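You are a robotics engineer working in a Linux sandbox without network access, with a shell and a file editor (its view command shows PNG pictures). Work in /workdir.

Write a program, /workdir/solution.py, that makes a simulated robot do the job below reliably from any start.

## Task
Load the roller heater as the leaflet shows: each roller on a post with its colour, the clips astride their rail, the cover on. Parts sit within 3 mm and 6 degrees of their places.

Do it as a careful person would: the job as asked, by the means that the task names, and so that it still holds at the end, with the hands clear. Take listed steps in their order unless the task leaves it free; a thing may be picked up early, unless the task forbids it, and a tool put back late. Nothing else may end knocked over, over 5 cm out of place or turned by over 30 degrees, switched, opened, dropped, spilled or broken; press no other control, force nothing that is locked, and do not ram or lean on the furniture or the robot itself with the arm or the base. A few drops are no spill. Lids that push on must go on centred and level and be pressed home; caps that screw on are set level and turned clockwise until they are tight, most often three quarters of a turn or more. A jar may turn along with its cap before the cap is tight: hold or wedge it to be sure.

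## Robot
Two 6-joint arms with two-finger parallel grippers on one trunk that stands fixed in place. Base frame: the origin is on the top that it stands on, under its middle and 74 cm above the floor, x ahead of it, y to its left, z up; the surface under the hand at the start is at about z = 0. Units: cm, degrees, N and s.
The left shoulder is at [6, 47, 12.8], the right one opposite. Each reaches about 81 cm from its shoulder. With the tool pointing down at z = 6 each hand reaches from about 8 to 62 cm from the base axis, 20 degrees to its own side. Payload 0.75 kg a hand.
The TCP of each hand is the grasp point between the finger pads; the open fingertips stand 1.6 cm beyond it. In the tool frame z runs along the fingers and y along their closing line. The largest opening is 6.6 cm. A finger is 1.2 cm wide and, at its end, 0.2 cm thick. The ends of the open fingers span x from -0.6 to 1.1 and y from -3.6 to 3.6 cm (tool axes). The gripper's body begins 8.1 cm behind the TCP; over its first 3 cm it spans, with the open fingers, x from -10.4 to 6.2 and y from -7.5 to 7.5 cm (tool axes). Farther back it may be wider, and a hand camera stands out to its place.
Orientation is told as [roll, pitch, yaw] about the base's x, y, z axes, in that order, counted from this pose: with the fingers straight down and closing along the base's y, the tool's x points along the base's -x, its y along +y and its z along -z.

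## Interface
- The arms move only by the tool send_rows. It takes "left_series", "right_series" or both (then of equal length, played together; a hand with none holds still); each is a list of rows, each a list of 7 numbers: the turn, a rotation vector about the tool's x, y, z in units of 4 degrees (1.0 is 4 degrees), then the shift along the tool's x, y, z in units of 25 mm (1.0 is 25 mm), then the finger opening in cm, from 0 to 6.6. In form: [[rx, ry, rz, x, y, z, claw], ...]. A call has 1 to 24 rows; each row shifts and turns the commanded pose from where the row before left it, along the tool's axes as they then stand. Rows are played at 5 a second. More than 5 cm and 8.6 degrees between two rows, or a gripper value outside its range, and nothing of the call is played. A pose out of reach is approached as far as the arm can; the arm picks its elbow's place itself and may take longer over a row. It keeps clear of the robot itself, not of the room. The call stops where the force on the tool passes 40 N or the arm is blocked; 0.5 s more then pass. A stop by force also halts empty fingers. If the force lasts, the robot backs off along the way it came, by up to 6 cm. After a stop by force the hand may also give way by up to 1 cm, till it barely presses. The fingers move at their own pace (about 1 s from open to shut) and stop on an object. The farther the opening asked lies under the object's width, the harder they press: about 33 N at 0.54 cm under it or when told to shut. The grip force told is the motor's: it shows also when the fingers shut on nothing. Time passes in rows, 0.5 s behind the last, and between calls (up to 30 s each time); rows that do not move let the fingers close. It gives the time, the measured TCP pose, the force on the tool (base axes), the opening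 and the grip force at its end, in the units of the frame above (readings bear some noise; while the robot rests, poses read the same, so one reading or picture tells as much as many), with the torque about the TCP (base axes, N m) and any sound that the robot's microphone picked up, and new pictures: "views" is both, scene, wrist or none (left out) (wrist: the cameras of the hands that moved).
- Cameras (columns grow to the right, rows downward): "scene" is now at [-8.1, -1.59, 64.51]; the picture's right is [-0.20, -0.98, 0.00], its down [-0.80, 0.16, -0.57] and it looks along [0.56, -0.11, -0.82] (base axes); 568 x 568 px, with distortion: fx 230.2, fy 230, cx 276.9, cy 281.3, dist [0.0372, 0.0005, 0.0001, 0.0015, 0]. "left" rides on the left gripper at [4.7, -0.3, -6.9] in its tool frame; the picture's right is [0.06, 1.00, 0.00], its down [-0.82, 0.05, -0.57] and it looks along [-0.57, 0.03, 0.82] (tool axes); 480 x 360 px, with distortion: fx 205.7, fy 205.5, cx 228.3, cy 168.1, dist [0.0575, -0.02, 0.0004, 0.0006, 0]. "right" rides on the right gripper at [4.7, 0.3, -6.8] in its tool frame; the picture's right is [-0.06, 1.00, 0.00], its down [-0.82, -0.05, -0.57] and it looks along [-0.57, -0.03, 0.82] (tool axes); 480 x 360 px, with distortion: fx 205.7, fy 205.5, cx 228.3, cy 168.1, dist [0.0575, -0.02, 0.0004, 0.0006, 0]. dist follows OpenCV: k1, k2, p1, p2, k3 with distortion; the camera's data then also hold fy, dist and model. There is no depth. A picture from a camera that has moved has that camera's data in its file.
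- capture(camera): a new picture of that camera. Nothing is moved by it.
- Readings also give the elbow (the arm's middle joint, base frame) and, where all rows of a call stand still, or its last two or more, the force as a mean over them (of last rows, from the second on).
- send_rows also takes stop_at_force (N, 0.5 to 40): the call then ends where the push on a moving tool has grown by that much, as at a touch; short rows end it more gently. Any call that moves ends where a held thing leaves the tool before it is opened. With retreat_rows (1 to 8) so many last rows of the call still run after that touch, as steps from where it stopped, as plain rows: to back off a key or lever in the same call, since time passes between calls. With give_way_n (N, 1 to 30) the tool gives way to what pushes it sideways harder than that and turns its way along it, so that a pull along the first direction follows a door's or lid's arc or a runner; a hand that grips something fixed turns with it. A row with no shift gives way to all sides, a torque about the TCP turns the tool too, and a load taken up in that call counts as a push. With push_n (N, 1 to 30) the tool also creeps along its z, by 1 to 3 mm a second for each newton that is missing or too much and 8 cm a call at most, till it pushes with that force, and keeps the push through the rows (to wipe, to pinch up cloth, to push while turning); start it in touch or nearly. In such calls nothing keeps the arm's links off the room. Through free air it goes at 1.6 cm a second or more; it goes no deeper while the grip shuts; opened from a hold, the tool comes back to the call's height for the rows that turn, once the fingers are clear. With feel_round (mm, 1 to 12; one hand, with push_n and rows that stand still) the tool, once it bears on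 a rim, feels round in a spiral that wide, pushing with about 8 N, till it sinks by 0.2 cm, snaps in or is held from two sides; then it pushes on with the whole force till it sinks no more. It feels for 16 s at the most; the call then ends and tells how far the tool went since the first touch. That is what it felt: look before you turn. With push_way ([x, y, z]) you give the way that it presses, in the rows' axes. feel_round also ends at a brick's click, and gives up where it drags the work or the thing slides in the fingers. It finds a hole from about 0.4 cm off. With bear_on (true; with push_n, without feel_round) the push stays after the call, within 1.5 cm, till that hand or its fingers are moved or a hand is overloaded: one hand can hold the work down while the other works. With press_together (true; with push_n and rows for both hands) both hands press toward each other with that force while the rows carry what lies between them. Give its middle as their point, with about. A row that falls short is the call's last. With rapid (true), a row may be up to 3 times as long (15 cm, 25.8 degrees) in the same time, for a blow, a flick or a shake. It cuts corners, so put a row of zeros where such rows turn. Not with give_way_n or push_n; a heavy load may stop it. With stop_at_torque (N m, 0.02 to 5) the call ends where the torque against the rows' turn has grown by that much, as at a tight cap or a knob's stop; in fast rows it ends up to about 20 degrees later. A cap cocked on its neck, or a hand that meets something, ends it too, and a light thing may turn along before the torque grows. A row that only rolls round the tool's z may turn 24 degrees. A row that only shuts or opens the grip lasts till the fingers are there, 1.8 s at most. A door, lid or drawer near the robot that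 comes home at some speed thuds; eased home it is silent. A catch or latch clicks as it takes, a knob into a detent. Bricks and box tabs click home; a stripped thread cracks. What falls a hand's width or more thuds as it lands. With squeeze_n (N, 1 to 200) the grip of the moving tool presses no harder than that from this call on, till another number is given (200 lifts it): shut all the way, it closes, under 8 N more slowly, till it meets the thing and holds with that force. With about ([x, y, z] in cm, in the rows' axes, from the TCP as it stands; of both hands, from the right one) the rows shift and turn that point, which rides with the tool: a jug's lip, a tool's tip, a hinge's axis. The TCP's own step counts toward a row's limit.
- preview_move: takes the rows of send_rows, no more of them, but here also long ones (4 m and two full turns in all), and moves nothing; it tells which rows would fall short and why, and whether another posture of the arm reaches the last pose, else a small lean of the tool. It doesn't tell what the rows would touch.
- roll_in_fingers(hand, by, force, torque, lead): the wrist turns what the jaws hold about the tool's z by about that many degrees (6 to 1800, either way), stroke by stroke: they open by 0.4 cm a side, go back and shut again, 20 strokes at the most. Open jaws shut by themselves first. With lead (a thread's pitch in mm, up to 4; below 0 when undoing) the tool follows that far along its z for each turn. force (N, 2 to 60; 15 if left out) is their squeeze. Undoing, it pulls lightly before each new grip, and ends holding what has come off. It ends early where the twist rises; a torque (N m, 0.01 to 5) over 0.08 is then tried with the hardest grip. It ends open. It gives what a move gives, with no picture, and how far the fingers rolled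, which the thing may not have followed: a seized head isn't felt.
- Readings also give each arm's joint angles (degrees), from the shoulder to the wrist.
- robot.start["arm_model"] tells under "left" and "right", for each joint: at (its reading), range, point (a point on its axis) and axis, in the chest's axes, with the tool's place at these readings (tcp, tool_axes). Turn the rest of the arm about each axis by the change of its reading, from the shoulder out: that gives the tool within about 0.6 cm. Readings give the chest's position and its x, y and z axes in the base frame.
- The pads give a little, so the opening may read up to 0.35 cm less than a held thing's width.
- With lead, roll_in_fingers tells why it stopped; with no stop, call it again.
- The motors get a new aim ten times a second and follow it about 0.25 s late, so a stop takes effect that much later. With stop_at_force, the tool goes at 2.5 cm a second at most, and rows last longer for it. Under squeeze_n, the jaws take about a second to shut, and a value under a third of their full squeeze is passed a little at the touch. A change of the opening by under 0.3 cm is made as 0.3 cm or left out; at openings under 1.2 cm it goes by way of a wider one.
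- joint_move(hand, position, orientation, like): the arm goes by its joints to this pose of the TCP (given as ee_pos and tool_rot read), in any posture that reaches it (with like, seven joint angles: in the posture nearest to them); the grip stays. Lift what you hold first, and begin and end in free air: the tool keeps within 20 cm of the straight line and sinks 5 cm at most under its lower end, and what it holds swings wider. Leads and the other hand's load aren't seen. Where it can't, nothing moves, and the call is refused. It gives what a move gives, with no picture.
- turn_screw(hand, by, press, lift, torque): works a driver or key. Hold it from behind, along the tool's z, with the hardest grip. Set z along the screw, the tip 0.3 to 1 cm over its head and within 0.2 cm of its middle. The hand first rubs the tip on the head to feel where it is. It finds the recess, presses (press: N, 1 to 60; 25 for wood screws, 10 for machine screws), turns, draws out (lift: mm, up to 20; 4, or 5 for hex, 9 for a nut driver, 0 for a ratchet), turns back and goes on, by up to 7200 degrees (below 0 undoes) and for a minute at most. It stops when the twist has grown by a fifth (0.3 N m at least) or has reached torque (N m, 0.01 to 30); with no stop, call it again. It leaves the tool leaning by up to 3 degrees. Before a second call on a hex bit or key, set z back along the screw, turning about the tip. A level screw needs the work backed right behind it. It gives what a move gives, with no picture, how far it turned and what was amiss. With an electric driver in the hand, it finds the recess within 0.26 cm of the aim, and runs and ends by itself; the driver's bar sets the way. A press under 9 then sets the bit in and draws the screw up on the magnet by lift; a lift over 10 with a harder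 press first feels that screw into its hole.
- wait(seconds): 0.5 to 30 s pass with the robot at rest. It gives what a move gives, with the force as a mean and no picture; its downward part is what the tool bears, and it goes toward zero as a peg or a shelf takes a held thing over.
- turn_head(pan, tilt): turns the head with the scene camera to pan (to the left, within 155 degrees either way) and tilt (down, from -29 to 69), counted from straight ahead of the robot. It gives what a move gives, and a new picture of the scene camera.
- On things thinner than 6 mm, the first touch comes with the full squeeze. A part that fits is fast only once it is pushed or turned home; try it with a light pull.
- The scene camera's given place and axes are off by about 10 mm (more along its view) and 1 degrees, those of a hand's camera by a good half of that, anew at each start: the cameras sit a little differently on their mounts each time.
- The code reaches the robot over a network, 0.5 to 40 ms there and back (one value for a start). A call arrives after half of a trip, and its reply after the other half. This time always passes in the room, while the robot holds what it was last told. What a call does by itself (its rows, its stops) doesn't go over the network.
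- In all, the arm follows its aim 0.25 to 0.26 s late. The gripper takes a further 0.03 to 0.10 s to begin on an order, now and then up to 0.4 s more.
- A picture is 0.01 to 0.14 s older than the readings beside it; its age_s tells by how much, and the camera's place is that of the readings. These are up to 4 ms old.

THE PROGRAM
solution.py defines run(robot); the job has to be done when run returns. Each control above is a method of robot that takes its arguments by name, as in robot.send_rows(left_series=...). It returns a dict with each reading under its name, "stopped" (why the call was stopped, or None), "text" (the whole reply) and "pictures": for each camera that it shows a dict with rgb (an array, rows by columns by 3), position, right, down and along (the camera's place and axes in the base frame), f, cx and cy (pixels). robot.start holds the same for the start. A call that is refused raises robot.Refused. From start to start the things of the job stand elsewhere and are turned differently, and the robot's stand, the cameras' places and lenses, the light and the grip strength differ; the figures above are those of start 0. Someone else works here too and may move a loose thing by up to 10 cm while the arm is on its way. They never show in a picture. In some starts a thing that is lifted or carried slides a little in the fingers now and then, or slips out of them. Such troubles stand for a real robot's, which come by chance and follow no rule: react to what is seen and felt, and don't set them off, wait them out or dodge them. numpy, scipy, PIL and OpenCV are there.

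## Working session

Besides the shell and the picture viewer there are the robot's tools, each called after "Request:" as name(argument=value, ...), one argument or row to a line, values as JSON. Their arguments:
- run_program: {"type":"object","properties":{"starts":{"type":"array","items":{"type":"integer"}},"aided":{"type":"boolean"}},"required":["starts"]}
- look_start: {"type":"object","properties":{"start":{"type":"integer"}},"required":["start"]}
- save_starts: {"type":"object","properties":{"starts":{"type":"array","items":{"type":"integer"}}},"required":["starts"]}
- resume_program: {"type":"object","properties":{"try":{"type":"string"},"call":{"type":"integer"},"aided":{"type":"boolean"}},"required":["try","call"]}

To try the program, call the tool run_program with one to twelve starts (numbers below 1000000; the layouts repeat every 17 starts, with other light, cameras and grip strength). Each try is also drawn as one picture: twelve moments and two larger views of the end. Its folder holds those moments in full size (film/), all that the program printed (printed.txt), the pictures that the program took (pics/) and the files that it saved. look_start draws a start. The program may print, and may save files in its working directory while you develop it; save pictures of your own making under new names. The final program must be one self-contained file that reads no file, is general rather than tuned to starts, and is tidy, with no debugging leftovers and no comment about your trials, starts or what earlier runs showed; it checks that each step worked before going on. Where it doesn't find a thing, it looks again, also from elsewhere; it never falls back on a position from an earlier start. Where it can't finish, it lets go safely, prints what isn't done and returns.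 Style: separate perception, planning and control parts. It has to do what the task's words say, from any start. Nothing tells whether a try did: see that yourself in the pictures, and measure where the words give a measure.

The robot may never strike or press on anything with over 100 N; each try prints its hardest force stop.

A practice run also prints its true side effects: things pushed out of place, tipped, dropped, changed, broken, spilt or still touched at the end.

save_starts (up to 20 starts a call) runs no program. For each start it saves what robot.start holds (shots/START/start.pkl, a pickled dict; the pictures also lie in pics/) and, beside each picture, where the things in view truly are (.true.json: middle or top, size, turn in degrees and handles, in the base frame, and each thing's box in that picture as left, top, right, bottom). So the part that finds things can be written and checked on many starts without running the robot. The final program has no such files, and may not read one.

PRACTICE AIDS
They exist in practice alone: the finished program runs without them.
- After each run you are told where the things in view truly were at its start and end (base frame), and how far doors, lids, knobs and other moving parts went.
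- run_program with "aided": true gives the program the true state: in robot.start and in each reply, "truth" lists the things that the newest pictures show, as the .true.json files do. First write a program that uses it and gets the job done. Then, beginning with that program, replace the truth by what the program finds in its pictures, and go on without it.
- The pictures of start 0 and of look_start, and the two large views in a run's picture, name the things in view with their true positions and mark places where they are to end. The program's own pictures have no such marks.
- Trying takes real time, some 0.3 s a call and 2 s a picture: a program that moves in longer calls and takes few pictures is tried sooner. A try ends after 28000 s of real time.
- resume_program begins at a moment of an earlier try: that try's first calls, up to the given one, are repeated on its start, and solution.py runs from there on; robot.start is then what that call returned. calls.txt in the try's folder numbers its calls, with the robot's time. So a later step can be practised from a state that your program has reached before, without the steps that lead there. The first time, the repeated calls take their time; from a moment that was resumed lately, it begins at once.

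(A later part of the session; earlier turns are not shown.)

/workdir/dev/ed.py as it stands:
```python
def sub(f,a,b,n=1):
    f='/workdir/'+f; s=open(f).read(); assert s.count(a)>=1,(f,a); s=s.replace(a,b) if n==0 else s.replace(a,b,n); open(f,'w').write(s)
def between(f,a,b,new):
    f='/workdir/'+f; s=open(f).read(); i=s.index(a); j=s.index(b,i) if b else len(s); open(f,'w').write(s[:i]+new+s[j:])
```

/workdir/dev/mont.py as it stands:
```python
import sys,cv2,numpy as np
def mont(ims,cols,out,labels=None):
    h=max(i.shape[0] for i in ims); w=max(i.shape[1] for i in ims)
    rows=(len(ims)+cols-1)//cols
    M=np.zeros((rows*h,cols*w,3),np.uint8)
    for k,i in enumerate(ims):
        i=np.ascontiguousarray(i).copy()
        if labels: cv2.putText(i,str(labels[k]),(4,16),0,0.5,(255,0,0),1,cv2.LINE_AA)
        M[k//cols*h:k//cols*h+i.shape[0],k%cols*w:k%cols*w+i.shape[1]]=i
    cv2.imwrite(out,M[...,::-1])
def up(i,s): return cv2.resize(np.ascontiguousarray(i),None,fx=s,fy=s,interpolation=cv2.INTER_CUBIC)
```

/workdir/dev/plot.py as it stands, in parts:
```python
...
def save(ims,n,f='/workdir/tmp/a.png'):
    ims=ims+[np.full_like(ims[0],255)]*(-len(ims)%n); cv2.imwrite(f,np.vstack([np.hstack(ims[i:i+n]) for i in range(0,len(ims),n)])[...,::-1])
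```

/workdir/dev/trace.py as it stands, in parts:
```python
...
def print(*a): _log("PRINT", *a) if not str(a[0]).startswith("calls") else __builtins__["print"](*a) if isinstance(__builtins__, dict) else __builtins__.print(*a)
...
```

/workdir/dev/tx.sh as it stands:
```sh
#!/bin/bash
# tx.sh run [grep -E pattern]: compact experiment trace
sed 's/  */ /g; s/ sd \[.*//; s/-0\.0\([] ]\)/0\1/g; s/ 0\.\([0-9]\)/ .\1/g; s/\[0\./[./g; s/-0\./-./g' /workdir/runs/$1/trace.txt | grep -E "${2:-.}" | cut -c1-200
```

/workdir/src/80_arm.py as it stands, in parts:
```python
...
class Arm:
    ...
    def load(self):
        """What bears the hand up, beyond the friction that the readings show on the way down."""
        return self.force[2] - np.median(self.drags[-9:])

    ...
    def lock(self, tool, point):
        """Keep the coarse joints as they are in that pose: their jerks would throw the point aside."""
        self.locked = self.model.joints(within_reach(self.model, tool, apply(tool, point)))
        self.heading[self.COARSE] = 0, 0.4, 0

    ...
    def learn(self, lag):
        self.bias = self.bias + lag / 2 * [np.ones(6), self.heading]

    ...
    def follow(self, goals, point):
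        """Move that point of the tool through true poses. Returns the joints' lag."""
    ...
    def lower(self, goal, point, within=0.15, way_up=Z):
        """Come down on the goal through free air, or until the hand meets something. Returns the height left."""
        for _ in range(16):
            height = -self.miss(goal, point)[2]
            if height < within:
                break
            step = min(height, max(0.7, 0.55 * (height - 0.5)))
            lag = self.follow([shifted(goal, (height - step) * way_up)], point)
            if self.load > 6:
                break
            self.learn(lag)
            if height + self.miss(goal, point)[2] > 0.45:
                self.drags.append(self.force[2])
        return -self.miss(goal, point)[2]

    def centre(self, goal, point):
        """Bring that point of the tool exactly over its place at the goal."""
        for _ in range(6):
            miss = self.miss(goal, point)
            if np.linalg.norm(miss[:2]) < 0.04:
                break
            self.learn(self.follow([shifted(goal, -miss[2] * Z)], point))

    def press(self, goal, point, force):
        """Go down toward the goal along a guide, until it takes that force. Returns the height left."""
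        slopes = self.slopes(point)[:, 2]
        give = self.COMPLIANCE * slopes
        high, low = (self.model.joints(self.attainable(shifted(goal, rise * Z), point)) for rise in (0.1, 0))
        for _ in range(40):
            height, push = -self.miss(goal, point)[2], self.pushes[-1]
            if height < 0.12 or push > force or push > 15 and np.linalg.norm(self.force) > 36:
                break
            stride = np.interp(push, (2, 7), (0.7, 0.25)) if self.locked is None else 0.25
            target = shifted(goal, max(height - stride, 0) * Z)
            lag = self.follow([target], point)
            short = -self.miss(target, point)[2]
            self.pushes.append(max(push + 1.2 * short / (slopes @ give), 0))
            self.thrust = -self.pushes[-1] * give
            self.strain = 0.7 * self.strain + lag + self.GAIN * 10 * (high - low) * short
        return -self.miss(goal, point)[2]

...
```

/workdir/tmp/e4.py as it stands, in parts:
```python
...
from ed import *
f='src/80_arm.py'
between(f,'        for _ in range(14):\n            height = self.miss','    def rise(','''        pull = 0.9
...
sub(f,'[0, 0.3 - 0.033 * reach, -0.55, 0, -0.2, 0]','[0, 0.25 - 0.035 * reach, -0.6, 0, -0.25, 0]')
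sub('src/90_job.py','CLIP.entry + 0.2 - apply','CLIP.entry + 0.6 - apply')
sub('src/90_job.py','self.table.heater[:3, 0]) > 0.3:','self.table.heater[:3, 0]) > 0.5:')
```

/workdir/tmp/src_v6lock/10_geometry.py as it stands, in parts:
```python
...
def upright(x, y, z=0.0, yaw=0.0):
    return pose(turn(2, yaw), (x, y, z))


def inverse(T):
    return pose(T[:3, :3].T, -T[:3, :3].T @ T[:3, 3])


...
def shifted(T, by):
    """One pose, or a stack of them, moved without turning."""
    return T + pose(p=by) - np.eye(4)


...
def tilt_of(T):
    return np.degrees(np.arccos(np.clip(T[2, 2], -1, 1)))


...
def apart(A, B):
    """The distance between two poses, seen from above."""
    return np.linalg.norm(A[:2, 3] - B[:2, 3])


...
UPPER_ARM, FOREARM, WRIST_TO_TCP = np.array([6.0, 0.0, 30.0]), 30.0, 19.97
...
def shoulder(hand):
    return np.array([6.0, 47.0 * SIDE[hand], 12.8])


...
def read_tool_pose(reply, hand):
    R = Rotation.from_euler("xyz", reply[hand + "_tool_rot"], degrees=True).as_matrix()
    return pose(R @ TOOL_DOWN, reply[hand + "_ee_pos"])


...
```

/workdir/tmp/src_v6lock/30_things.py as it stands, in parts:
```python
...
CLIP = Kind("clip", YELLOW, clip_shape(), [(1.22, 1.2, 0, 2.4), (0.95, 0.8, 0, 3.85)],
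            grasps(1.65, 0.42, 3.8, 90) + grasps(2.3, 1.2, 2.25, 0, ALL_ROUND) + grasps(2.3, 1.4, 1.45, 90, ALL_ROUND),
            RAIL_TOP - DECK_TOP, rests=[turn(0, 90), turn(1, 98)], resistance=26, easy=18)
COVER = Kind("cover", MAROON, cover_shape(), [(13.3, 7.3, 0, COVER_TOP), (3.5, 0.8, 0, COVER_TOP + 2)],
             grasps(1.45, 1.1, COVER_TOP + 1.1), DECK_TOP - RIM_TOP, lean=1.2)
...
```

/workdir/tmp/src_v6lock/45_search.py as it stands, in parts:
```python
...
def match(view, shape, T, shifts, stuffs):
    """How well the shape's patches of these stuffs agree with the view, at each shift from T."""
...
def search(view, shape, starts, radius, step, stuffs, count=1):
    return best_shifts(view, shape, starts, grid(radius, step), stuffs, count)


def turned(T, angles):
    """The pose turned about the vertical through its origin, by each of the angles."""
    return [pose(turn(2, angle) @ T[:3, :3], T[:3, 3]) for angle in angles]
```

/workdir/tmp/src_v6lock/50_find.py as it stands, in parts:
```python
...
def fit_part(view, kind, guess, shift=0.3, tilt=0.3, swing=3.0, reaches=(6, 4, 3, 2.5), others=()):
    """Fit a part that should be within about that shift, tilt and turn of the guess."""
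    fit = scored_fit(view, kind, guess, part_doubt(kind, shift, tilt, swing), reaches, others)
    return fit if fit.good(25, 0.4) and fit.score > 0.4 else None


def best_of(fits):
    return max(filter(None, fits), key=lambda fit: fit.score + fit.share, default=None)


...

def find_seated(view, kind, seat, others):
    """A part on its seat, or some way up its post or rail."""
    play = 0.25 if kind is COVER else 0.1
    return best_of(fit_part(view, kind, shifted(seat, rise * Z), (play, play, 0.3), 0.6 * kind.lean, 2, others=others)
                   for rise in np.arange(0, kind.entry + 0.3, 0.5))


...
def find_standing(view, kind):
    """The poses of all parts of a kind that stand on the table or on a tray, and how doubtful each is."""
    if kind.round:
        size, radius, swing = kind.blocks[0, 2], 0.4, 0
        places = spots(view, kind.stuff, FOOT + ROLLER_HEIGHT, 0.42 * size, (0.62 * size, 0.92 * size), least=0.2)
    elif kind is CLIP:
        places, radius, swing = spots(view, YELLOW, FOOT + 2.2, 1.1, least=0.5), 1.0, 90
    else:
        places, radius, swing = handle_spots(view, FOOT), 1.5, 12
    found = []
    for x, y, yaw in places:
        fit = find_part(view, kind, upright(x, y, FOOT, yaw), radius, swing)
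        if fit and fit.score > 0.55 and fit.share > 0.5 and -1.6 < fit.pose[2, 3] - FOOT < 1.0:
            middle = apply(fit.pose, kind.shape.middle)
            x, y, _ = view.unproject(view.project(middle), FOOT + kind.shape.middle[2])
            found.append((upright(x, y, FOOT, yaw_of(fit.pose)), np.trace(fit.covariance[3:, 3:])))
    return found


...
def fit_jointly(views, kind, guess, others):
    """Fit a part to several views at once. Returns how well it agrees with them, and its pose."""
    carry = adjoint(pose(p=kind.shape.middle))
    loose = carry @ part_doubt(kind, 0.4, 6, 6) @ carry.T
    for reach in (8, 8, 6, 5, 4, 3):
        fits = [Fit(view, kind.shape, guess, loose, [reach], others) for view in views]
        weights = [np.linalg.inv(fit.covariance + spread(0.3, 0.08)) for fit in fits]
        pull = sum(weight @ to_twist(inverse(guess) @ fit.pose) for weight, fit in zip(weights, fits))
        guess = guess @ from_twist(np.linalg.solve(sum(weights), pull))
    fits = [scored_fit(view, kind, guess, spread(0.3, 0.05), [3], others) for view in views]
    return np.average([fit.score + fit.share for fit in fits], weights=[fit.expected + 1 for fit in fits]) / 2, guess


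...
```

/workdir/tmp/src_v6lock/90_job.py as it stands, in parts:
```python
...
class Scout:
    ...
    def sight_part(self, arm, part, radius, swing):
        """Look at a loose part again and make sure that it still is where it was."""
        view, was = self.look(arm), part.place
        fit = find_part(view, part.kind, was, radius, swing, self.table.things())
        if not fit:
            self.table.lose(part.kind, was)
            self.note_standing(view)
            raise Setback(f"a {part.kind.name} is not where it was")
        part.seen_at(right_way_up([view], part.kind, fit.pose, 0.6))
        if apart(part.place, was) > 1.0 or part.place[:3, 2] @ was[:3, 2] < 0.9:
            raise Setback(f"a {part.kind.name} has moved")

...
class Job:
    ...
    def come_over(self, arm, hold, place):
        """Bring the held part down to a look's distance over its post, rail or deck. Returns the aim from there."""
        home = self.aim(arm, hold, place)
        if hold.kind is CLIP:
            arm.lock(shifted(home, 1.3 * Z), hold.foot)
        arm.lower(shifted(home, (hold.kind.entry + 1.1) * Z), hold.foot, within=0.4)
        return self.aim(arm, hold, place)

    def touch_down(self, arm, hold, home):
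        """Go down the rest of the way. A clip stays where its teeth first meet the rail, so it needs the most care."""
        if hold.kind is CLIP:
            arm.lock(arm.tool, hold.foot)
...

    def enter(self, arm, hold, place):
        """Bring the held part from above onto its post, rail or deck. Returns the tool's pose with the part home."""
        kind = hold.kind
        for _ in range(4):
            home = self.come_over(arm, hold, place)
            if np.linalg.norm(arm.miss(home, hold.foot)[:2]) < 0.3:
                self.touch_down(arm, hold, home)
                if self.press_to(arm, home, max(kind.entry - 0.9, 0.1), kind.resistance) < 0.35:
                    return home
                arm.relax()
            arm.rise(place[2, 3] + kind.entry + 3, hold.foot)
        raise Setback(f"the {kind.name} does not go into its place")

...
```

```bash
cd /workdir && dev/tx.sh 032_start61 'SEAT|AIM|go |pressed|SITS' | awk '/SEAT/{n++} n>=1 && n<=4' | head -120
```

```text
 27 SEAT
 28 go r [40.55 -.90 13.99] miss [-.3 .5 .2] [.09 -.17 -.49] b0.0 F [-10 -12 -4] w 1.62
 29 AIM foot in seat [-.05 .12 8.98] sidestep [.00 .00 .00]
 30 go r [40.75 -.87 11.42] miss [-.5 -.1 -.2] [-.13 -.14 -.17] b0.0 L[-.19 -.71 -.32] F [18 24 5] w 1.62
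 31 go r [40.76 -1.02 10.13] miss [-.4 .3 -.1] [-.14 .01 -.09] b0.1 L[-.11 .63 -.22] F [1 2 5] w 1.62
 32 go r [40.61 -.97 9.23] miss [.2 .2 -.1] [.00 -.05 .20] b0.4 L[.13 .22 -.02] F [-15 -19 -6] w 1.62
 33 go r [40.60 -.96 8.51] miss [.1 .2 .1] [.02 -.05 .02] b0.4 L[.13 -.05 .23] F [-16 -19 -4] w 1.62
 34 AIM foot in seat [-.05 .05 3.52] sidestep [.00 .00 .00]
 35 go r [40.60 -1.04 7.98] miss [-.1 -.1 0] [.03 -.02 -.06] b0.3 L[-.04 -.00 -.08] F [3 5 6] w 1.62
 36 go r [40.62 -1.04 7.94] miss [-.1 -.2 0] [.02 -.02 .04] b0.3 L[-.05 .04 -.09] F [3 5 5] w 1.62
 37 go r [40.68 -1.18 7.31] miss [.3 -.1 0] [-.04 .11 .24] b0.3 L[-.04 .11 -.09] F [-11 -16 -4] w 1.62
 38 go r [40.77 -1.08 7.32] miss [.2 .1 0] [-.13 .01 -.01] b0.2 L[-.01 -.61 -.05] F [-17 -21 -6] w 1.62
 39 go r [40.73 -.95 7.55] miss [-.4 .4 .0] [-.09 -.11 -.22] b-.2 L[.05 .13 .03] F [15 19 1] w 1.62
 40 go r [40.51 -1.14 7.54] miss [.2 -.3 .2] [.13 .07 .00] b0.0 L[.03 .07 .27] F [-5 -7 -7] w 1.62
 41 go r [40.57 -1.08 7.76] miss [0 -.1 -.1] [.07 .01 -.21] b0 L[.01 -.32 -.04] F [-9 -12 -6] w 1.62
 42 go r [40.63 -1.02 7.80] miss [0 .0 0] [.01 -.05 -.04] b0.1 L[.03 -.19 .00] F [8 11 -2] w 1.62
 43 go r [40.64 -1.02 7.82] miss [0 0 0] [.00 -.05 -.02] b0.0 L[.03 -.27 -.00] F [12 14 1] w 1.62
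 44 go r [40.66 -.98 7.39] miss [-.4 .2 0] [-.02 -.08 -.27] b-.1 L[-.00 .28 -.06] F [-2 -2 3] w 1.62
 45 go r [40.64 -1.02 7.15] miss [-.2 .1 .1] [.00 -.04 -.09] b0.3 L[.02 .21 .05] F [-16 -20 -3] w 1.62
 47 go r [40.66 -1.03 7.15] miss [-.3 .2 .0] [-.02 -.03 -.25] b0.5 L[-.01 .18 .03] F [-4 -5 6] w 1.62
 48 go r [40.66 -1.02 7.15] miss [-.2 .1 -.1] [-.02 -.05 -.25] b0.5 P1.7 L[-.02 -.26 -.09] F [-13 -17 1] w 1.62
 49 go r [40.68 -1.01 6.93] miss [-.1 .1 -.1] [-.05 -.05 -.04] b0.5 P3.4 L[.02 -.06 -.04] F [10 13 17] w 1.62
 50 go r [40.63 -1.00 6.93] miss [-.2 .2 -.1] [.00 -.06 -.25] b0.5 P3.7 L[.06 .08 .00] F [4 5 14] w 1.62
 51 go r [40.64 -1.00 6.93] miss [-.2 .1 .0] [.00 -.06 -.25] b0.5 P5.4 L[.03 -.06 .06] F [4 6 16] w 1.62
 52 go r [40.65 -1.01 6.91] miss [-.2 .1 .0] [-.01 -.05 -.23] b0.5 P7.1 L[.01 -.01 .04] F [-5 -6 10] w 1.62
 53 go r [40.64 -1.05 6.86] miss [-.3 .2 .0] [.00 -.01 -.20] b0.5 P8.7 L[-.00 .32 .02] F [9 14 18] w 1.62
 54 go r [40.63 -1.09 6.74] miss [-.1 .1 -.1] [.01 .03 -.13] b0.5 P10.1 L[-.02 .20 -.11] F [-4 -3 12] w 1.62
 55 go r [40.66 -1.10 6.61] miss [.0 .1 .1] [-.02 .03 -.12] b0.5 P11.0 L[-.00 -.09 .12] F [-5 -6 14] w 1.62
 56 go r [40.63 -1.14 6.14] miss [.3 -.2 .2] [.01 .07 .26] b0.5 P11.8 L[.00 -.05 .21] F [-9 -12 11] w 1.62
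 56 pressed to 26 N, left -.26 miss [.01 .07] push 10 max 12
 58 go r [40.64 -1.17 5.95] miss [.2 -.1 .2] [-.00 .10 -.07] b0.5 P10.0 L[-.02 -.17 .17] F [-5 -6 14] w 1.62
 59 go r [40.64 -1.15 5.50] miss [.1 .0 -.1] [.00 .08 .20] b0.5 P10.5 L[-.01 .58 -.14] F [7 9 19] w 1.62
 59 pressed to 26 N, left .05 miss [.00 .08] push 9 max 12
 60 go r [40.64 -1.13 5.35] miss [0 .1 -.1] [-.00 .07 -.10] b0.5 P9.1 L[-.02 .41 -.15] F [-13 -16 10] w 1.62
 61 go r [40.63 -1.10 5.20] miss [.0 -.1 .0] [.01 .04 -.10] b0.5 P9.8 L[-.03 -.15 .03] F [-14 -19 10] w 1.6
 62 go r [40.63 -1.11 5.19] miss [0 .0 .0] [.01 .05 -.24] b0.5 P10.5 L[-.04 -.08 .02] F [-0 -0 21] w 1.6
 63 go r [40.63 -1.11 5.19] miss [-.1 .0 .0] [.01 .05 -.25] b0.5 P12.2 L[-.04 -.08 .02] F [-6 -10 19] w 1.6
 64 go r [40.63 -1.12 5.19] miss [-.1 .1 .1] [.01 .05 -.25] b0.5 P13.9 L[-.02 .31 .04] F [12 14 30] w 1.6
 65 go r [40.64 -1.11 5.19] miss [-.1 .1 .1] [-.00 .04 -.25] b0.5 P15.6 L[-.02 .22 .04] F [-6 -8 22] w 1.6
 66 go r [40.64 -1.12 5.19] miss [-.1 .1 .2] [-.00 .05 -.25] b0.5 P17.4 L[-.02 .28 .14] F [-7 -10 21] w 1.6
 66 pressed to 18 N, left .89 miss [-.00 .05] push 19 max 19
 67 go r [40.70 -.75 9.24] miss [.3 -.2 -.1] [.02 -.04 -.01] b0.2 F [-19 -23 -13] w 1.6
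 69 go r [40.61 -.94 14.29] miss [.1 0 .1] [.09 .06 .21] b-.1 F [3 4 -3] w 2.3
 69 CHECK_SEATED
 70 SITS 11 [-1.1 .3 .6][-.02 -.02 .12]
 71 go r [31.14 -22.83 15.89] miss [-.2 .4 -.3] [.01 -.13 -.07] b0.0 F [8 10 4] w 3.39
 73 go r [32.71 -22.64 15.82] miss [-.4 .2 .0] [.15 -.07 -.13] b0.0 F [-8 -7 -2] w 3.39
 74 go r [32.89 -22.61 11.15] miss [-.4 .2 .3] [-.02 -.09 -.15] b0.2 F [2 1 6] w 3.39
 75 go r [32.95 -22.67 8.79] miss [.2 .0 -.1] [-.09 -.04 .10] b0.4 F [3 1 5] w 3.39
 76 go r [33.00 -22.65 7.79] miss [0 .0 0] [-.13 -.06 .04] b0.1 F [0 2 7] w 3.39
 77 go r [32.94 -22.73 7.17] miss [-.1 -.1 0] [-.08 .02 -.08] b-.1 F [2 2 6] w 3.39
 78 go r [32.76 -22.69 6.56] miss [-.2 -.1 .1] [.10 -.02 -.02] b-.1 F [2 1 6] w 3.39
 80 go r [32.76 -22.75 5.69] miss [-.1 .1 -.1] [.09 -.01 -.04] b0.0 F [3 2 6] w 3.39
 81 go r [32.81 -22.77 5.00] miss [.0 .0 -.1] [.04 .01 -.02] b0.2 F [1 2 6] w 3.39
 82 go r [32.93 -22.78 4.41] miss [0 .0 -.1] [-.08 .01 .02] b0.3 F [1 3 6] w 3.39
 84 go r [32.95 -22.66 13.67] miss [-.7 .5 -.2] [-.10 -.10 -.17] b0.0 F [0 1 -8] w 1.58
 84 SEAT
 85 go r [40.37 -4.13 14.00] miss [-.3 .5 .5] [-.15 .09 -.50] b0.0 F [-15 -19 -9] w 1.58
 86 AIM foot in seat [.16 -.00 9.02] sidestep [.00 .00 .00]
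 87 go r [40.30 -3.93 11.53] miss [-.3 .4 .1] [-.12 -.16 -.27] b0.0 L[.09 -.44 .25] F [15 18 4] w 1.58
 88 go r [40.05 -4.00 10.07] miss [-.3 -.1 -.3] [.12 -.09 .02] b0.2 L[.04 .33 -.31] F [2 4 6] w 1.58
 89 go r [40.10 -3.99 9.33] miss [-.2 -.1 -.2] [.08 -.10 .03] b0.4 L[.03 .19 -.16] F [-13 -16 -4] w 1.58
 90 go r [40.12 -4.03 8.59] miss [-.1 -.1 .0] [.05 -.05 .04] b0.4 L[.02 .07 .01] F [-12 -14 -4] w 1.58
 91 AIM foot in seat [.19 .14 3.41] sidestep [.00 .00 .00]
 92 go r [40.25 -4.19 7.75] miss [.3 .0 .0] [-.05 .07 .16] b0.4 L[.01 -.08 .05] F [-3 -2 1] w 1.58
 93 go r [40.24 -4.19 7.73] miss [.2 .0 .0] [-.04 .07 .02] b0.2 L[-.03 -.13 -.00] F [-3 -4 -0] w 1.58
 94 go r [40.11 -4.12 7.72] miss [-.1 -.2 .1] [.08 .00 .01] b0.1 L[-.03 .08 .03] F [1 2 1] w 1.58
 95 go r [40.28 -4.12 7.73] miss [.1 .2 .0] [-.09 .01 -.01] b0.1 L[.04 -.12 .09] F [-0 -1 2] w 1.58
 96 go r [40.27 -4.12 7.72] miss [.1 .2 .0] [-.08 .01 .01] b0.1 L[.05 -.08 .10] F [9 12 3] w 1.58
 97 go r [40.13 -4.10 7.59] miss [-.1 -.1 0] [.07 -.02 .13] b0.0 L[.00 .26 -.02] F [9 12 3] w 1.58
 98 go r [40.24 -3.96 7.80] miss [-.5 .1 .0] [-.05 -.16 -.21] b0.1 L[-.04 -.13 -.06] F [-11 -14 -6] w 1.58
 99 go r [40.16 -4.10 7.88] miss [0 -.2 0] [.04 -.02 -.08] b0.1 L[-.02 -.28 -.04] F [1 0 -2] w 1.58
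 100 go r [40.25 -4.21 7.82] miss [.2 .1 .0] [-.05 .10 .06] b0 L[-.03 .05 .00] F [12 16 0] w 1.58
 101 go r [40.31 -4.14 7.93] miss [0 .2 .0] [-.11 .02 -.11] b0 L[-.04 -.11 .01] F [14 16 2] w 1.58
 102 go r [40.21 -4.07 7.92] miss [-.2 .0 .0] [-.01 -.04 .01] b0 L[-.03 .11 -.03] F [13 17 2] w 1.58
 103 go r [40.15 -4.16 7.98] miss [.0 0 .0] [.04 .04 -.06] b0.1 L[.00 .12 .01] F [-5 -6 -7] w 1.58
 104 go r [40.18 -4.10 8.11] miss [-.1 0 .0] [.01 -.01 -.13] b0.2 L[-.03 -.03 -.03] F [-6 -9 -5] w 1.58
 105 go r [40.27 -4.06 7.62] miss [-.2 .2 .0] [-.08 -.05 -.21] b0.3 L[-.01 -.14 -.00] F [-6 -6 1] w 1.58
 106 go r [40.23 -4.09 7.06] miss [-.1 .0 0] [-.04 -.02 .00] b0.4 L[-.03 .02 -.06] F [3 3 6] w 1.58
 108 go r [40.21 -4.14 6.96] miss [-.1 .2 0] [-.01 .02 -.19] b0.4 L[.00 .05 -.01] F [0 -0 9] w 1.58
 109 go r [40.22 -4.14 6.96] miss [-.1 .2 0] [-.02 .02 -.25] b0.4 P1.4 L[-.00 .02 -.02] F [5 5 14] w 1.58
 110 go r [40.22 -4.13 6.96] miss [-.1 .2 0] [-.02 .01 -.25] b0.4 P3.3 L[.00 -.02 -.02] F [-6 -9 7] w 1.58
 111 go r [40.23 -4.14 6.95] miss [-.1 .2 0] [-.03 .02 -.24] b0.4 P5.1 L[-.01 .01 -.03] F [7 7 18] w 1.58
 112 go r [40.21 -4.14 6.95] miss [-.1 .1 .1] [-.02 .02 -.25] b0.4 P6.9 L[-.03 -.04 .03] F [0 0 14] w 1.58
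 113 go r [40.19 -4.14 6.94] miss [0 .1 .1] [.01 .03 -.24] b0.4 P8.7 L[.00 -.11 .07] F [6 6 18] w 1.58
 114 go r [40.18 -4.16 6.63] miss [0 .1 .1] [.01 .05 .06] b0.4 P10.5 L[-.00 .45 .06] F [9 9 19] w 1.58
 115 go r [40.21 -4.16 6.48] miss [0 .1 0] [-.02 .05 -.07] b0.4 P10.1 L[-.03 .16 -.07] F [-10 -12 10] w 1.58
 115 pressed to 26 N, left .07 miss [-.02 .05] push 11 max 11
 117 go r [40.24 -4.14 6.26] miss [.1 .0 -.1] [-.05 .03 -.06] b0.4 P10.5 L[-.02 -.27 -.06] F [-9 -14 10] w 1.58
 118 go r [40.21 -4.16 5.96] miss [0 .0 -.1] [-.01 .04 .05] b0.4 P11.0 L[-.04 .24 -.10] F [8 9 18] w 1.58
 119 go r [40.23 -4.15 5.70] miss [.3 -.1 -.1] [-.03 .03 .00] b0.4 P10.6 L[-.02 -.52 -.09] F [-3 -6 13] w 1.58
 120 go r [40.19 -4.13 5.30] miss [.0 .0 -.1] [.00 .02 .16] b0.4 P10.6 L[.00 .25 -.08] F [12 11 19] w 1.58
 120 pressed to 26 N, left -.16 miss [.00 .02] push 9 max 11
 121 go r [40.21 -4.14 5.22] miss [.1 .0 -.1] [-.02 .02 -.17] b0.4 P9.4 L[.00 -.26 -.07] F [-11 -14 11] w 1.58
 122 go r [40.21 -4.15 5.07] miss [.1 0 0] [-.02 .03 -.10] b0.4 P10.7 L[-.02 -.30 -.00] F [8 8 20] w 1.58
 123 go r [40.22 -4.15 5.02] miss [-.1 .1 0] [-.02 .03 -.20] b0.4 P11.5 L[-.04 -.06 -.04] F [11 11 25] w 1.58
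 124 go r [40.20 -4.17 5.00] miss [-.2 .2 .1] [-.01 .06 -.23] b0.4 P13.0 L[-.03 .35 .09] F [9 7 25] w 1.58
 125 go r [40.22 -4.17 5.01] miss [0 .1 .2] [-.03 .05 -.26] b0.4 P14.7 L[-.03 -.18 .18] F [-12 -16 15] w 1.58
 126 go r [40.23 -4.18 5.01] miss [0 .1 .1] [-.04 .06 -.25] b0.4 P16.6 L[-.05 -.17 .06] F [0 -2 24] w 1.58
 126 pressed to 17 N, left .70 miss [-.04 .06] push 19 max 19
 127 go r [40.25 -3.76 9.17] miss [.0 0 .0] [.02 -.03 .02] b0.3 F [-2 -3 -2] w 1.58
 129 go r [40.19 -3.76 14.45] miss [-.3 .0 -.1] [.07 -.15 .05] b0.4 F [-15 -20 -8] w 2.27
 129 CHECK_SEATED
 130 SITS 10 [-.7 -.2 -.1][-.01 -.10 .33]
 131 go r [38.28 -9.50 15.69] miss [-.5 -.2 -.4] [-.04 -.19 .03] b0.0 F [12 19 2] w 3.47
 133 go r [41.45 -12.98 16.89] miss [-.6 .1 .2] [.21 -.15 -.35] b0.0 F [13 18 3] w 3.47
 134 go r [41.59 -13.24 12.45] miss [-.5 .2 -.3] [.06 .11 -.50] b0.0 F [1 4 5] w 3.47
 135 go r [41.65 -13.29 9.81] miss [-.3 .2 .4] [.00 .16 .13] b0.8 F [3 4 6] w 3.47
 136 go r [41.61 -13.11 8.52] miss [.4 -.3 .2] [.05 -.02 .24] b1.1 F [0 1 4] w 3.47
 137 go r [41.79 -12.99 7.90] miss [.2 .2 -.1] [-.14 -.14 -.08] b0.7 F [2 3 5] w 3.47
 138 go r [41.70 -12.99 7.50] miss [-.1 .1 -.3] [-.05 -.14 -.10] b0.3 F [3 6 4] w 3.47
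 140 go r [41.55 -13.46 5.93] miss [-.2 .0 -.2] [.17 .08 .16] b0.4 F [-0 -0 3] w 3.47
 141 go r [41.53 -13.60 5.02] miss [.6 -.4 -.1] [.19 .21 .21] b0.7 F [-8 -10 0] w 3.47
 142 go r [41.70 -13.36 4.41] miss [.2 -.2 0] [.01 -.03 .11] b0.6 F [-3 -3 3] w 3.47
 144 go r [41.77 -13.35 13.49] miss [-.4 .0 -.1] [-.05 -.04 .01] b0.2 F [-1 -1 -8] w 1.49
```

```bash
cd /workdir && cat dev/load.py | head -60; ls runs
```

```text
"""exec all source parts into one namespace"""
import glob, pickle, json, time, sys, numpy as np
for _f in sorted(glob.glob('/workdir/src/*.py')): exec(compile(open(_f).read(),_f,'exec'),globals())
from mont import *
np.set_printoptions(precision=3,suppress=True,linewidth=200)
def log(run): return pickle.load(open(f'/workdir/runs/{run}/log.pkl','rb'))
def shot(s): return pickle.load(open(f'/workdir/shots/{s}/start.pkl','rb'))
def truth(s): return json.load(open(f'/workdir/shots/{s}/pics/000_scene.true.json'))['things']
def drawfit(fits,s=2,flip=True,gamma=.75,blind=True):
    fits=fits if isinstance(fits,(list,tuple)) else [fits]
    v=fits[0].view if isinstance(fits[0],Fit) else fits[0]; im=255*(v.rgb/255)**gamma
    if blind: im=im*(1-.3*v.blind[...,None])+.3*v.blind[...,None]*np.array([0,0,255])
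    im=cv2.resize(im.astype(np.uint8),None,fx=s,fy=s,interpolation=cv2.INTER_CUBIC)
    for f in fits:
        if not isinstance(f,Fit): continue
        i,px,o=f.visible_edges(); m=dict(zip(f.index,f.misses()[0]))
        for k,p in zip(i,px):
            c=(255,255,0) if k not in m else (0,255,0) if abs(m[k])<1 else (255,0,0)
            cv2.circle(im,tuple((((p+.5)*s-.5)*16).astype(int)),18,c,-1,cv2.LINE_AA,4)
    return np.ascontiguousarray(im[::-1,::-1]) if flip else im
def crop(im,c,r):
    c=np.array(c).astype(int); return cv2.copyMakeBorder(im,r,r,r,r,0)[max(c[1],0):max(c[1],0)+2*r,max(c[0],0):max(c[0],0)+2*r]
def bundle(build,G,obs,fixed=(),reaches=(6,5,4,3,3,2.5,2.5,2.5),damp=30.):
    """obs: list of [view,pose,doubt,extra]; build(G,extra)->shape"""
    names=[k for k in G if k not in fixed]; T0=[o[1] for o in obs]; G0=dict(G)
    for R in reaches:
        A=np.eye(len(names))*damp;b=damp*np.array([G[k]-G0[k] for k in names]); keep=[];rs=[]; cache={}
        for o,t0 in zip(obs,T0):
            v,T,D,ex=o
            if ex not in cache: cache[ex]=[build(G,ex)]+[build({**G,k:G[k]+1e-5},ex) for k in names]
            f=Fit.__new__(Fit); f.view=v; f.shape=cache[ex][0]; f.pose=T; f.others=(); f.find_edges(R); r,J=f.misses(); Jg=[]
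            for s in cache[ex][1:]: f.shape=s; Jg.append((f.misses()[0]-r)/1e-5)
            Jg=np.array(Jg).T; W=1/(1+(r/(R/4))**2)/.5**2; P=np.linalg.inv(D)
            Hi=np.linalg.inv(J.T@(J*W[:,None])+P); gp=J.T@(W*r)+P@to_twist(inverse(t0)@T); Xm=J.T@(Jg*W[:,None])
            A+=Jg.T@(Jg*W[:,None])-Xm.T@Hi@Xm; b+=Jg.T@(W*r)-Xm.T@Hi@gp; keep.append((Hi,Xm,gp)); rs.append(np.median(np.abs(r)))
        d=-np.linalg.solve(A,b)
        for k,e in zip(names,d): G[k]+=e
        for o,(Hi,Xm,gp) in zip(obs,keep): o[1]=o[1]@from_twist(-Hi@(gp+Xm@d))
    print('res',np.array(rs).round(2)); print({k:round(float(x),3) for k,x in G.items()}); print('sd',dict(zip(names,np.sqrt(np.diag(np.linalg.inv(A))).round(3).tolist())))
    return G
def darkblind(v,thr=60):
    m=(cv2.GaussianBlur(v.rgb.max(2),(0,0),1)<thr).astype(np.uint8); m=cv2.morphologyEx(m,cv2.MORPH_OPEN,np.ones((7,7)))
    n,l,st,_=cv2.connectedComponentsWithStats(m); m=np.isin(l,[k for k in range(1,n) if st[k,4]>6000])
    v.blind[cv2.dilate(m.astype(np.uint8),np.ones((7,7)))>0]=1; return v
def rawview(r,h,d=(3,.8)): p=r['pictures'][h]; return View(p,read_camera_pose(p),spread(*d))
def zoom(f,size=300,pad=.75):
    im=drawfit(f,4,flip=False); px=(f.view.project(apply(f.pose,f.shape.points))+.5)*4; c=(px.min(0)+px.max(0))/2; r=int(min(700,np.ptp(px,axis=0).max()*pad))
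    return np.ascontiguousarray(cv2.resize(crop(im,np.clip(c,0,[im.shape[1]-1,im.shape[0]-1]),r),(size,size),interpolation=cv2.INTER_AREA)[::-1,::-1])
def args(run,k):
    def back(x):
        if isinstance(x,tuple):
            if x[0]=='View': v=View.__new__(View); v.__dict__.update(x[1]); v.maps={}; return v
            return KINDS[x[1]] if x[0]=='Kind' else heater_shape(x[1])
        return [back(y) for y in x] if isinstance(x,list) else x
    return back(pickle.load(open(f'/workdir/tmp/args_{run}_{k}.pkl','rb')))
002_start1
003_start0
004_start15
005_start1
006_start0
006_start13
006_start2
006_start4
006_start7
006_start9
007_start3
007_start5
007_start6
008_start3
009_start7
010_start7
011_start7
012_start7
013_start7
014_start7
015_start17
015_start18
015_start22
015_start30
016_start35
017_start35
018_start39
018_start42
018_start44
018_start46
018_start47
018_start48
019_start48
020_start48
021_start48
022_start48
023_start48
024_start56
024_start61
024_start64
024_start65
025_start64
026_start64
027_start64
028_start61
029_start61
030_start61
031_start61
032_start61
```

```bash
cd /workdir && cat > tmp/f1.py <<'EOF'
import sys; sys.path.insert(0,'dev')
from load import *
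import re
rows=[]
for run in ['018_start39','018_start42','018_start44','018_start46','018_start47','024_start56','024_start61','024_start64','024_start65','029_start61','032_start61']:
    st,calls=pickle.load(open(f'runs/{run}/calls.pkl','rb'))
    lines={}
    for l in open(f'runs/{run}/trace.txt'):
        m=re.match(r'\s*(\d+)\s+go ([lr]) \[(.*?)\] miss \[.*?\] \[(.*?)\] (.*)',l)
        if m: lines[int(m[1])]=(m[2],np.array(m[3].split(),float),np.array(m[4].split(),float),m[5])
    for k,(h,p,miss,rest) in lines.items():
        if ' P' in rest or k<2: continue
        hand='left' if h=='l' else 'right'
        a,b=calls[k-2][2],calls[k-1][2]
        if isinstance(a,str) or isinstance(b,str): continue
        A,B=read_tool_pose(a,hand),read_tool_pose(b,hand)
        d=B[:3,3]-A[:3,3]
        if -d[2]<0.2 or np.hypot(*d[:2])>1.0: continue
        w=B[:3,3]-B[:3,2]*WRIST_TO_TCP-shoulder(hand); r=np.hypot(*w[:2])
        F=np.array(b[hand+'_wrist_force']); Fr=F[:2]@w[:2]/r
        rows.append((r,w[2],-d[2],F[2],Fr,F[2]-w[2]/r*Fr,int(run[:3])*1000+int(run[9:]),k,hand=='left',miss[2]))
R=np.array(rows); np.save('tmp/f1.npy',R)
for lo,hi in [(10,25),(25,35),(35,45),(45,50),(50,54),(54,60)]:
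  for a,b in [(0.2,0.45),(0.45,9)]:
    s=R[(R[:,0]>lo)&(R[:,0]<=hi)&(R[:,2]>a)&(R[:,2]<=b)]
    if len(s): print(lo,hi,a,len(s),'Fz',np.percentile(s[:,3],[1,10,50,90,99]).round(1),'dec',np.percentile(s[:,5],[1,10,50,90,99]).round(1))
EOF
python3 tmp/f1.py
```

```text
10 25 0.2 17 Fz [0.3 5.5 6.5 7.  7.6] dec [4.9 5.1 5.8 6.9 7.4]
10 25 0.45 272 Fz [4.2 5.2 6.1 7.2 7.8] dec [3.7 4.6 5.7 7.2 9.8]
25 35 0.2 35 Fz [2.4 4.4 5.6 6.2 6.6] dec [-3.2  3.8  4.9  5.5  5.8]
25 35 0.45 376 Fz [4.1 5.  5.7 6.5 7.4] dec [3.3 4.  4.8 5.7 7. ]
35 45 0.2 50 Fz [-0.2  3.2  5.1  6.1  9.4] dec [-5.5  2.2  4.1  5.3  8.3]
35 45 0.45 521 Fz [2.7 4.4 5.3 6.  8.8] dec [1.3 3.4 4.3 5.1 8.1]
45 50 0.2 43 Fz [ 1.1  3.   4.9 15.7 21.9] dec [-6.2 -4.8  3.6 13.8 20.3]
45 50 0.45 262 Fz [ 0.3  3.   4.9  5.7 10.2] dec [-8.7 -5.7  3.6  4.5  8. ]
50 54 0.2 184 Fz [-1.8  1.9  5.3 16.1 22.8] dec [-8.1 -6.5  2.9 13.6 19.4]
50 54 0.45 659 Fz [-4.4  2.1  4.8  6.3 13.8] dec [-8.8 -6.7  0.8  4.3 11.5]
54 60 0.2 53 Fz [-8.  -0.5  4.6 16.2 21.2] dec [-7.1 -5.9  2.6 13.4 17.1]
54 60 0.45 220 Fz [-9.9 -2.1  4.4  6.3 16.2] dec [-8.6 -6.3 -2.9  4.  12.4]
```

```bash
cd /workdir && cat > tmp/f2.py <<'EOF'
import numpy as np
R=np.load('tmp/f1.npy')
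for run in np.unique(R[:,6]):
  for h in (0,1):
    s=R[(R[:,6]==run)&(R[:,8]==h)&(R[:,2]>.45)]
    if len(s): print(int(run),h,len(s),np.percentile(s[:,3],[10,50,75,90,97]).round(1), np.sort(s[:,3])[-6:])
EOF
python3 tmp/f2.py
```

```text
18039 0 80 [ 2.7  4.8  5.6  6.1 14.8] [ 6.3  6.5 14.4 15.  16.5 21.6]
18039 1 168 [ 4.3  5.4  5.9  6.6 10.6] [10.6 11.  11.7 12.5 14.  17.3]
18042 0 95 [1.9 4.8 5.5 5.9 7.4] [ 6.7  6.7  6.8 10.  15.4 19.6]
18042 1 162 [3.2 5.1 5.8 6.4 7. ] [ 7.   7.2 11.7 12.  13.9 27.2]
18044 0 98 [3.2 5.5 6.1 7.1 8.9] [ 7.4  7.7  8.4 13.8 15.8 27.6]
18044 1 185 [3.1 5.2 5.7 6.1 6.5] [ 6.5  6.6  6.6  7.   7.1 10.9]
18046 0 13 [3.5 5.4 5.7 6.1 6.2] [5.5 5.7 5.7 5.9 6.1 6.2]
18046 1 70 [4.2 5.4 6.  6.5 7.4] [ 6.6  6.9  7.2  7.4  9.3 11.2]
18047 0 101 [ 4.2  5.6  6.9  8.1 11. ] [ 9.4 10.5 11.  13.4 16.3 16.3]
18047 1 158 [3.5 5.2 5.7 6.2 7.8] [ 7.5  8.5  9.8 11.1 11.1 13.6]
24056 0 62 [3.6 5.2 5.6 5.9 6.2] [6.  6.1 6.2 6.2 6.4 6.4]
24056 1 124 [4.6 5.6 6.1 6.8 7.4] [7.4 7.4 7.5 7.5 7.6 8. ]
24061 0 140 [2.  4.9 5.6 6.2 7. ] [7.  7.  7.1 7.2 7.3 8.7]
24061 1 141 [3.9 5.3 5.8 6.4 6.9] [6.9 6.9 7.1 7.1 7.3 7.7]
24064 0 117 [3.3 5.4 5.9 6.8 7.4] [ 7.1  7.3  7.5  7.7  7.8 10.4]
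24064 1 147 [4.  5.3 5.8 6.3 6.9] [6.8 7.  7.2 7.3 7.5 8.5]
24065 0 81 [3.3 5.7 6.2 6.9 7.2] [7.  7.  7.  7.3 7.6 9.6]
24065 1 125 [4.  5.4 6.  6.7 6.9] [6.9 6.9 7.  7.  7.3 7.7]
29061 0 85 [-1.7  4.6  5.3  5.9  6.2] [6.  6.1 6.2 6.3 7.  9.9]
29061 1 12 [-1.   4.6  5.4  5.9  6. ] [4.9 5.2 5.4 5.5 5.9 6.1]
32061 0 86 [0.6 5.4 5.9 6.8 7.3] [ 6.9  7.   7.2  7.4  7.6 11.6]
32061 1 60 [3.1 5.  5.4 5.6 5.9] [5.8 5.8 5.9 5.9 6.  6.1]
```

```bash
cd /workdir && cp -r src tmp/src_v6b && cat > tmp/e1.py <<'EOF'
import sys; sys.path.insert(0,'dev')
from ed import *
# 1. crosswise clips
between('src/50_find.py','def best_of(fits):','def find_seated(','''def merit(fit):
    return fit.score + fit.share if fit else 0.0


def best_of(fits):
    return max(filter(None, fits), key=merit, default=None)


def find_near(view, kind, guess, radius, swing, others):
    step = 4 if kind is COVER else 12
    starts = [guess] if kind.round else turned(guess, np.arange(-(swing // step), swing // step + 1) * step)
    rough = search(view, kind.shape, starts, radius, max(0.15, radius / 12), [kind.stuff], count=3)
    tilt = 0.3 if tilt_of(guess) < 1 else 3
    return best_of(fit_part(view, kind, T, tilt=tilt, swing=6, others=others) for score, T in rough if score > 0.35)


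def find_part(view, kind, guess, radius, swing=0, others=()):
    """Search for a part within a radius and a turn of the guess. A clip is tried crosswise too: it looks much alike."""
    fit = find_near(view, kind, guess, radius, swing, others)
    crosswise = kind is CLIP and find_near(view, kind, guess @ upright(0, 0, 0, 90), radius, max(swing, 24), others)
    return crosswise if merit(crosswise) > merit(fit) + 0.1 else fit


''')
sub('src/50_find.py','least=0.5), 1.0, 90','least=0.5), 1.0, 48')
sub('src/50_find.py','np.average([fit.score + fit.share for fit in fits]','np.average([merit(fit) for fit in fits]')
sub('src/90_job.py','''        if apart(part.place, was) > 1.0 or part.place[:3, 2] @ was[:3, 2] < 0.9:
''','''        change = inverse(was) @ part.place
        if apart(part.place, was) > 1.0 or change[2, 2] < 0.9 or not part.kind.round and abs(change[0, 0]) < 0.8:
''')
# 2. creep
between('src/80_arm.py','    def centre(self, goal, point):','    def press(','''    def creep(self, goal, point):
        """Come down the last of the way in short steps, each only while that point is right over its place."""
        for _ in range(14):
            miss = self.miss(goal, point)
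            if -miss[2] < 0.12:
                break
            step = 0.35 if np.linalg.norm(miss[:2]) < 0.08 else 0.0
            lag = self.follow([shifted(goal, max(-miss[2] - step, 0) * Z)], point)
            if self.load > 6:
                break
            self.learn(0.7 * lag)

''')
between('src/90_job.py','''        if hold.kind is CLIP:
            arm.lock(arm.tool, hold.foot)''','    def enter(','''        if hold.kind is CLIP:
            arm.lock(arm.tool, hold.foot)
            arm.creep(shifted(home, (CLIP.entry - 0.25) * Z), hold.foot)
        else:
            for height in (0.6, 0.25):
                arm.lower(shifted(home, (hold.kind.entry + height) * Z), hold.foot, within=0.25)

''')
# 4. drag baseline
sub('src/80_arm.py','self.drags.append(self.force[2])','self.drags.append(max(self.force[2], self.drags[0]))')
EOF
python3 tmp/e1.py && dev/tx.sh 032_start61 'PUT_DOWN|PLAN|SETB|STOP|REFUS|pressed|lowered|SITS|PRINT' | head -80
```

```text
 0 PLAN ('right', 'clip', 'held', 'grasp', 0, 'pitch 16', 'slot', None, '[12.0 .0 .0]', 'tilt 0', 'cost 7.1')
 0 PUT_DOWN
 10 pressed to 4 N, left .48 miss [-.01 -.18] push 6 max 6
 13 PLAN ('right', 'clip', '[12.0 .2 1.8]', 'grasp', 1, 'pitch 8', 'slot', 11, '[10.4 -1.5 5.0]', 'tilt 0', 'cost 4.5')
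 27 PLAN ('right', 'clip', 'held', 'grasp', 0, 'pitch 8', 'slot', 11, '[10.4 -1.5 5.0]', 'tilt 0', 'cost 4.1')
 56 pressed to 26 N, left -.26 miss [.01 .07] push 10 max 12
 59 pressed to 26 N, left .05 miss [.00 .08] push 9 max 12
 66 pressed to 18 N, left .89 miss [-.00 .05] push 19 max 19
 70 SITS 11 [-1.1 .3 .6][-.02 -.02 .12]
 70 PLAN ('right', 'clip', '[32.7 -22.7 2.4]', 'grasp', 1, 'pitch 8', 'slot', 10, '[10.4 -4.5 5.0]', 'tilt 0', 'cost 3.3')
 84 PLAN ('right', 'clip', 'held', 'grasp', 0, 'pitch 8', 'slot', 10, '[10.4 -4.5 5.0]', 'tilt 0', 'cost 2.6')
 115 pressed to 26 N, left .07 miss [-.02 .05] push 11 max 11
 120 pressed to 26 N, left -.16 miss [.00 .02] push 9 max 11
 126 pressed to 17 N, left .70 miss [-.04 .06] push 19 max 19
 130 SITS 10 [-.7 -.2 -.1][-.01 -.10 .33]
 130 PLAN ('right', 'clip', '[41.5 -13.6 2.4]', 'grasp', 3, 'pitch 24', 'slot', 13, '[10.4 4.5 5.0]', 'tilt 0', 'cost 4.7')
 144 PLAN ('right', 'clip', 'held', 'grasp', 0, 'pitch 24', 'slot', 13, '[10.4 4.5 5.0]', 'tilt 0', 'cost 3.6')
 146 SETBACK the clip has shifted in the hand
 146 PRINT the clip has shifted in the hand
 148 PLAN ('right', 'clip', 'held', 'grasp', 0, 'pitch 15', 'slot', 13, '[10.4 4.5 5.0]', 'tilt 0', 'cost 4.9')
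 167 lowered .3563666934250147 miss [-.08 -.03 -.36]
 173 lowered .891397515071751 miss [-.05 -.05 -.89]
 194 pressed to 26 N, left 1.01 miss [-.01 .32] push 24 max 24
 199 SETBACK the clip has shifted in the hand
 199 PRINT the clip has shifted in the hand
 202 PLAN ('right', 'clip', 'held', 'grasp', 0, 'pitch 42', 'slot', None, '[12.0 -4.0 .0]', 'tilt 0', 'cost 13.5')
 202 PUT_DOWN
 211 pressed to 4 N, left 1.02 miss [-.05 -.23] push 6 max 6
 214 PLAN ('right', 'clip', '[12.0 -3.8 2.3]', 'grasp', 3, 'pitch 24', 'slot', 12, '[10.4 1.5 5.0]', 'tilt 0', 'cost 4.6')
 224 SETBACK a clip is not where it was
 224 PRINT a clip is not where it was
 226 PLAN ('left', 'clip', '[12.4 -4.1 2.4]', 'grasp', 2, 'pitch 16', 'slot', 12, '[10.4 1.5 5.0]', 'tilt 0', 'cost 2.8')
 236 SETBACK a clip is not where it was
 236 PRINT a clip is not where it was
 248 PLAN ('right', 'clip', '[18.8 -43.0 2.4]', 'grasp', 20, 'pitch 15', 'slot', None, '[12.0 2.0 .0]', 'tilt 0', 'cost 10.8')
 261 SETBACK the right arm stopped short: out of reach
 261 PRINT the right arm stopped short: out of reach
 265 PLAN ('right', 'clip', '[18.9 -43.1 2.0]', 'grasp', 20, 'pitch 15', 'slot', None, '[12.0 2.0 .0]', 'tilt 0', 'cost 13.3')
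 280 PLAN ('right', 'clip', 'held', 'grasp', 0, 'pitch 15', 'slot', None, '[12.0 2.0 .0]', 'tilt 0', 'cost 9.5')
 280 PUT_DOWN
 290 SETBACK the right arm stopped short: out of reach
 290 PRINT the right arm stopped short: out of reach
 293 PLAN ('right', 'clip', 'held', 'grasp', 0, 'pitch 17', 'slot', None, '[12.0 2.0 .0]', 'tilt 0', 'cost 9.6')
 293 PUT_DOWN
 303 pressed to 4 N, left .49 miss [-.11 -.25] push 5 max 5
 306 PLAN ('left', 'clip', '[12.1 2.2 1.8]', 'grasp', 2, 'pitch 16', 'slot', 12, '[10.4 1.5 5.0]', 'tilt 0', 'cost 2.5')
 322 PLAN ('left', 'clip', 'held', 'grasp', 0, 'pitch 16', 'slot', 12, '[10.4 1.5 5.0]', 'tilt 0', 'cost 2.0')
 351 pressed to 26 N, left .01 miss [.01 -.04] push 7 max 8
 356 pressed to 26 N, left -.00 miss [.02 -.06] push 8 max 8
 362 pressed to 14 N, left .78 miss [-.02 -.04] push 16 max 16
 366 SITS 12 [-.6 .4 -.8][-.04 -.05 .15]
 366 PLAN ('left', 'clip', '[12.3 -4.1 1.3]', 'grasp', 33, 'pitch 115', 'slot', None, '[42.1 50.0 1.5]', 'tilt 98', 'cost 20.0')
 381 PLAN ('left', 'clip', 'held', 'grasp', 0, 'pitch 115', 'slot', None, '[42.1 50.0 1.5]', 'tilt 98', 'cost 12.7')
 381 PUT_DOWN
 384 SETBACK the clip has shifted in the hand
 384 PRINT the clip has shifted in the hand
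 385 REFUSED joint_move it found no way there; nothing moved
 386 PLAN ('left', 'clip', 'held', 'grasp', 0, 'pitch 131', 'slot', None, '[44.1 46.0 1.5]', 'tilt 98', 'cost 14.9')
 386 PUT_DOWN
 388 SETBACK the clip has shifted in the hand
 388 PRINT the clip has shifted in the hand
 389 REFUSED joint_move it found no way there; nothing moved
 390 PLAN ('left', 'clip', 'held', 'grasp', 0, 'pitch 115', 'slot', None, '[42.1 50.0 1.5]', 'tilt 98', 'cost 13.2')
 390 PUT_DOWN
 399 pressed to 4 N, left .43 miss [-.01 .06] push 7 max 7
 402 PLAN ('left', 'clip', '[40.7 48.6 1.1]', 'grasp', 27, 'pitch 55', 'slot', None, '[46.0 26.0 .0]', 'tilt 0', 'cost 13.9')
 415 PLAN ('left', 'clip', 'held', 'grasp', 0, 'pitch 55', 'slot', None, '[46.0 26.0 .0]', 'tilt 0', 'cost 10.9')
 415 PUT_DOWN
 425 pressed to 4 N, left 1.10 miss [-.04 .04] push 6 max 6
 428 PLAN ('left', 'clip', '[46.0 25.9 2.5]', 'grasp', 2, 'pitch 16', 'slot', 13, '[10.4 4.5 5.0]', 'tilt 0', 'cost 1.7')
 442 PLAN ('left', 'clip', 'held', 'grasp', 0, 'pitch 16', 'slot', 13, '[10.4 4.5 5.0]', 'tilt 0', 'cost 1.5')
 475 pressed to 26 N, left .12 miss [-.01 -.03] push 17 max 17
 481 pressed to 26 N, left -.05 miss [-.00 -.11] push 17 max 18
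 487 pressed to 24 N, left .77 miss [-.02 -.06] push 26 max 26
 491 SITS 13 [-.2 -1.1 -.1][-.03 -.06 .01]
```

```bash
cd /workdir && head -50 dev/e9.py; grep -l "Planner" tmp/*.py dev/*.py; ls shots | head -40
```

```text
def _experiment(self):
    for hand, arm in self.arms.items():
        arm.model.fit_mount(self.robot.start["pictures"][hand], arm.width)
    self.calibrate(); self.survey()
    R, L = self.take_turn('right'), self.arms['left']
    R.opening = 3.0
    R.travel(tool_pose((28, -22, 18)))
    L.opening = FULLY_OPEN
    L.travel(tool_pose((28, 10, 24), -90, 45)); self.look(L)
    R.travel(tool_pose((28, -22, 18), 90)); self.look(L)
    self.out = set(HANDS)
    for kind, hand, tilt in ((LARGE,'left',(0,12)), (MEDIUM,'left',(0,0)), (SMALL,'left',(10,0)), (CLIP,'right',(0,0)), (CLIP,'right',(0,25)), (CLIP,'right',(25,0)), (CLIP,'right',(10,10))):
        try:
            moves = []
            for part in [p for p in self.table.loose if p.kind is kind]:
                c = pick_costs(self.models, self.table, part); c[1 - HANDS.index(hand)] = np.inf
                moves.append(best_move(part, c, np.zeros_like(c), None, np.eye(4)))
            move = min(moves, key=lambda m: m.cost)
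            arm = self.take_turn(hand)
            self.pick(arm, move)
            if any(tilt): arm.travel(arm.goal @ pose(turn(0, tilt[0]) @ turn(1, tilt[1])))
            self.table.hold = None
            arm.set_fingers(arm.width + 1.0)
            arm.opening = FULLY_OPEN
            arm.play([arm.command] * 5)
            self.look(arm)
        except Setback:
            self.recover()
    for hand, aims in (('right', ((22,-28),(28,-42),(30,-22))), ('left', ((28,22),(40,30),(34,38)))):
        for x, y in aims:
            tools, q = vantages(self.models[hand], np.array([x, y, 1.5]), (15,), (0, 15))
            order = np.argsort(q[:, 5])
            for k in order[[0, len(order) // 2, -1]]:
                self.look_from(hand, tools[k])
    self.table.loaded = frozenset(range(15))
    self.advance_marker()
    self.park('left')
Job.run = _experiment
Job.advance = lambda s: None
Job.advance_marker = lambda s: s.advance()
tmp/p2.py
dev/trace.py
0
1
10
11
12
13
14
15
16
2
3
4
5
6
7
8
9
```

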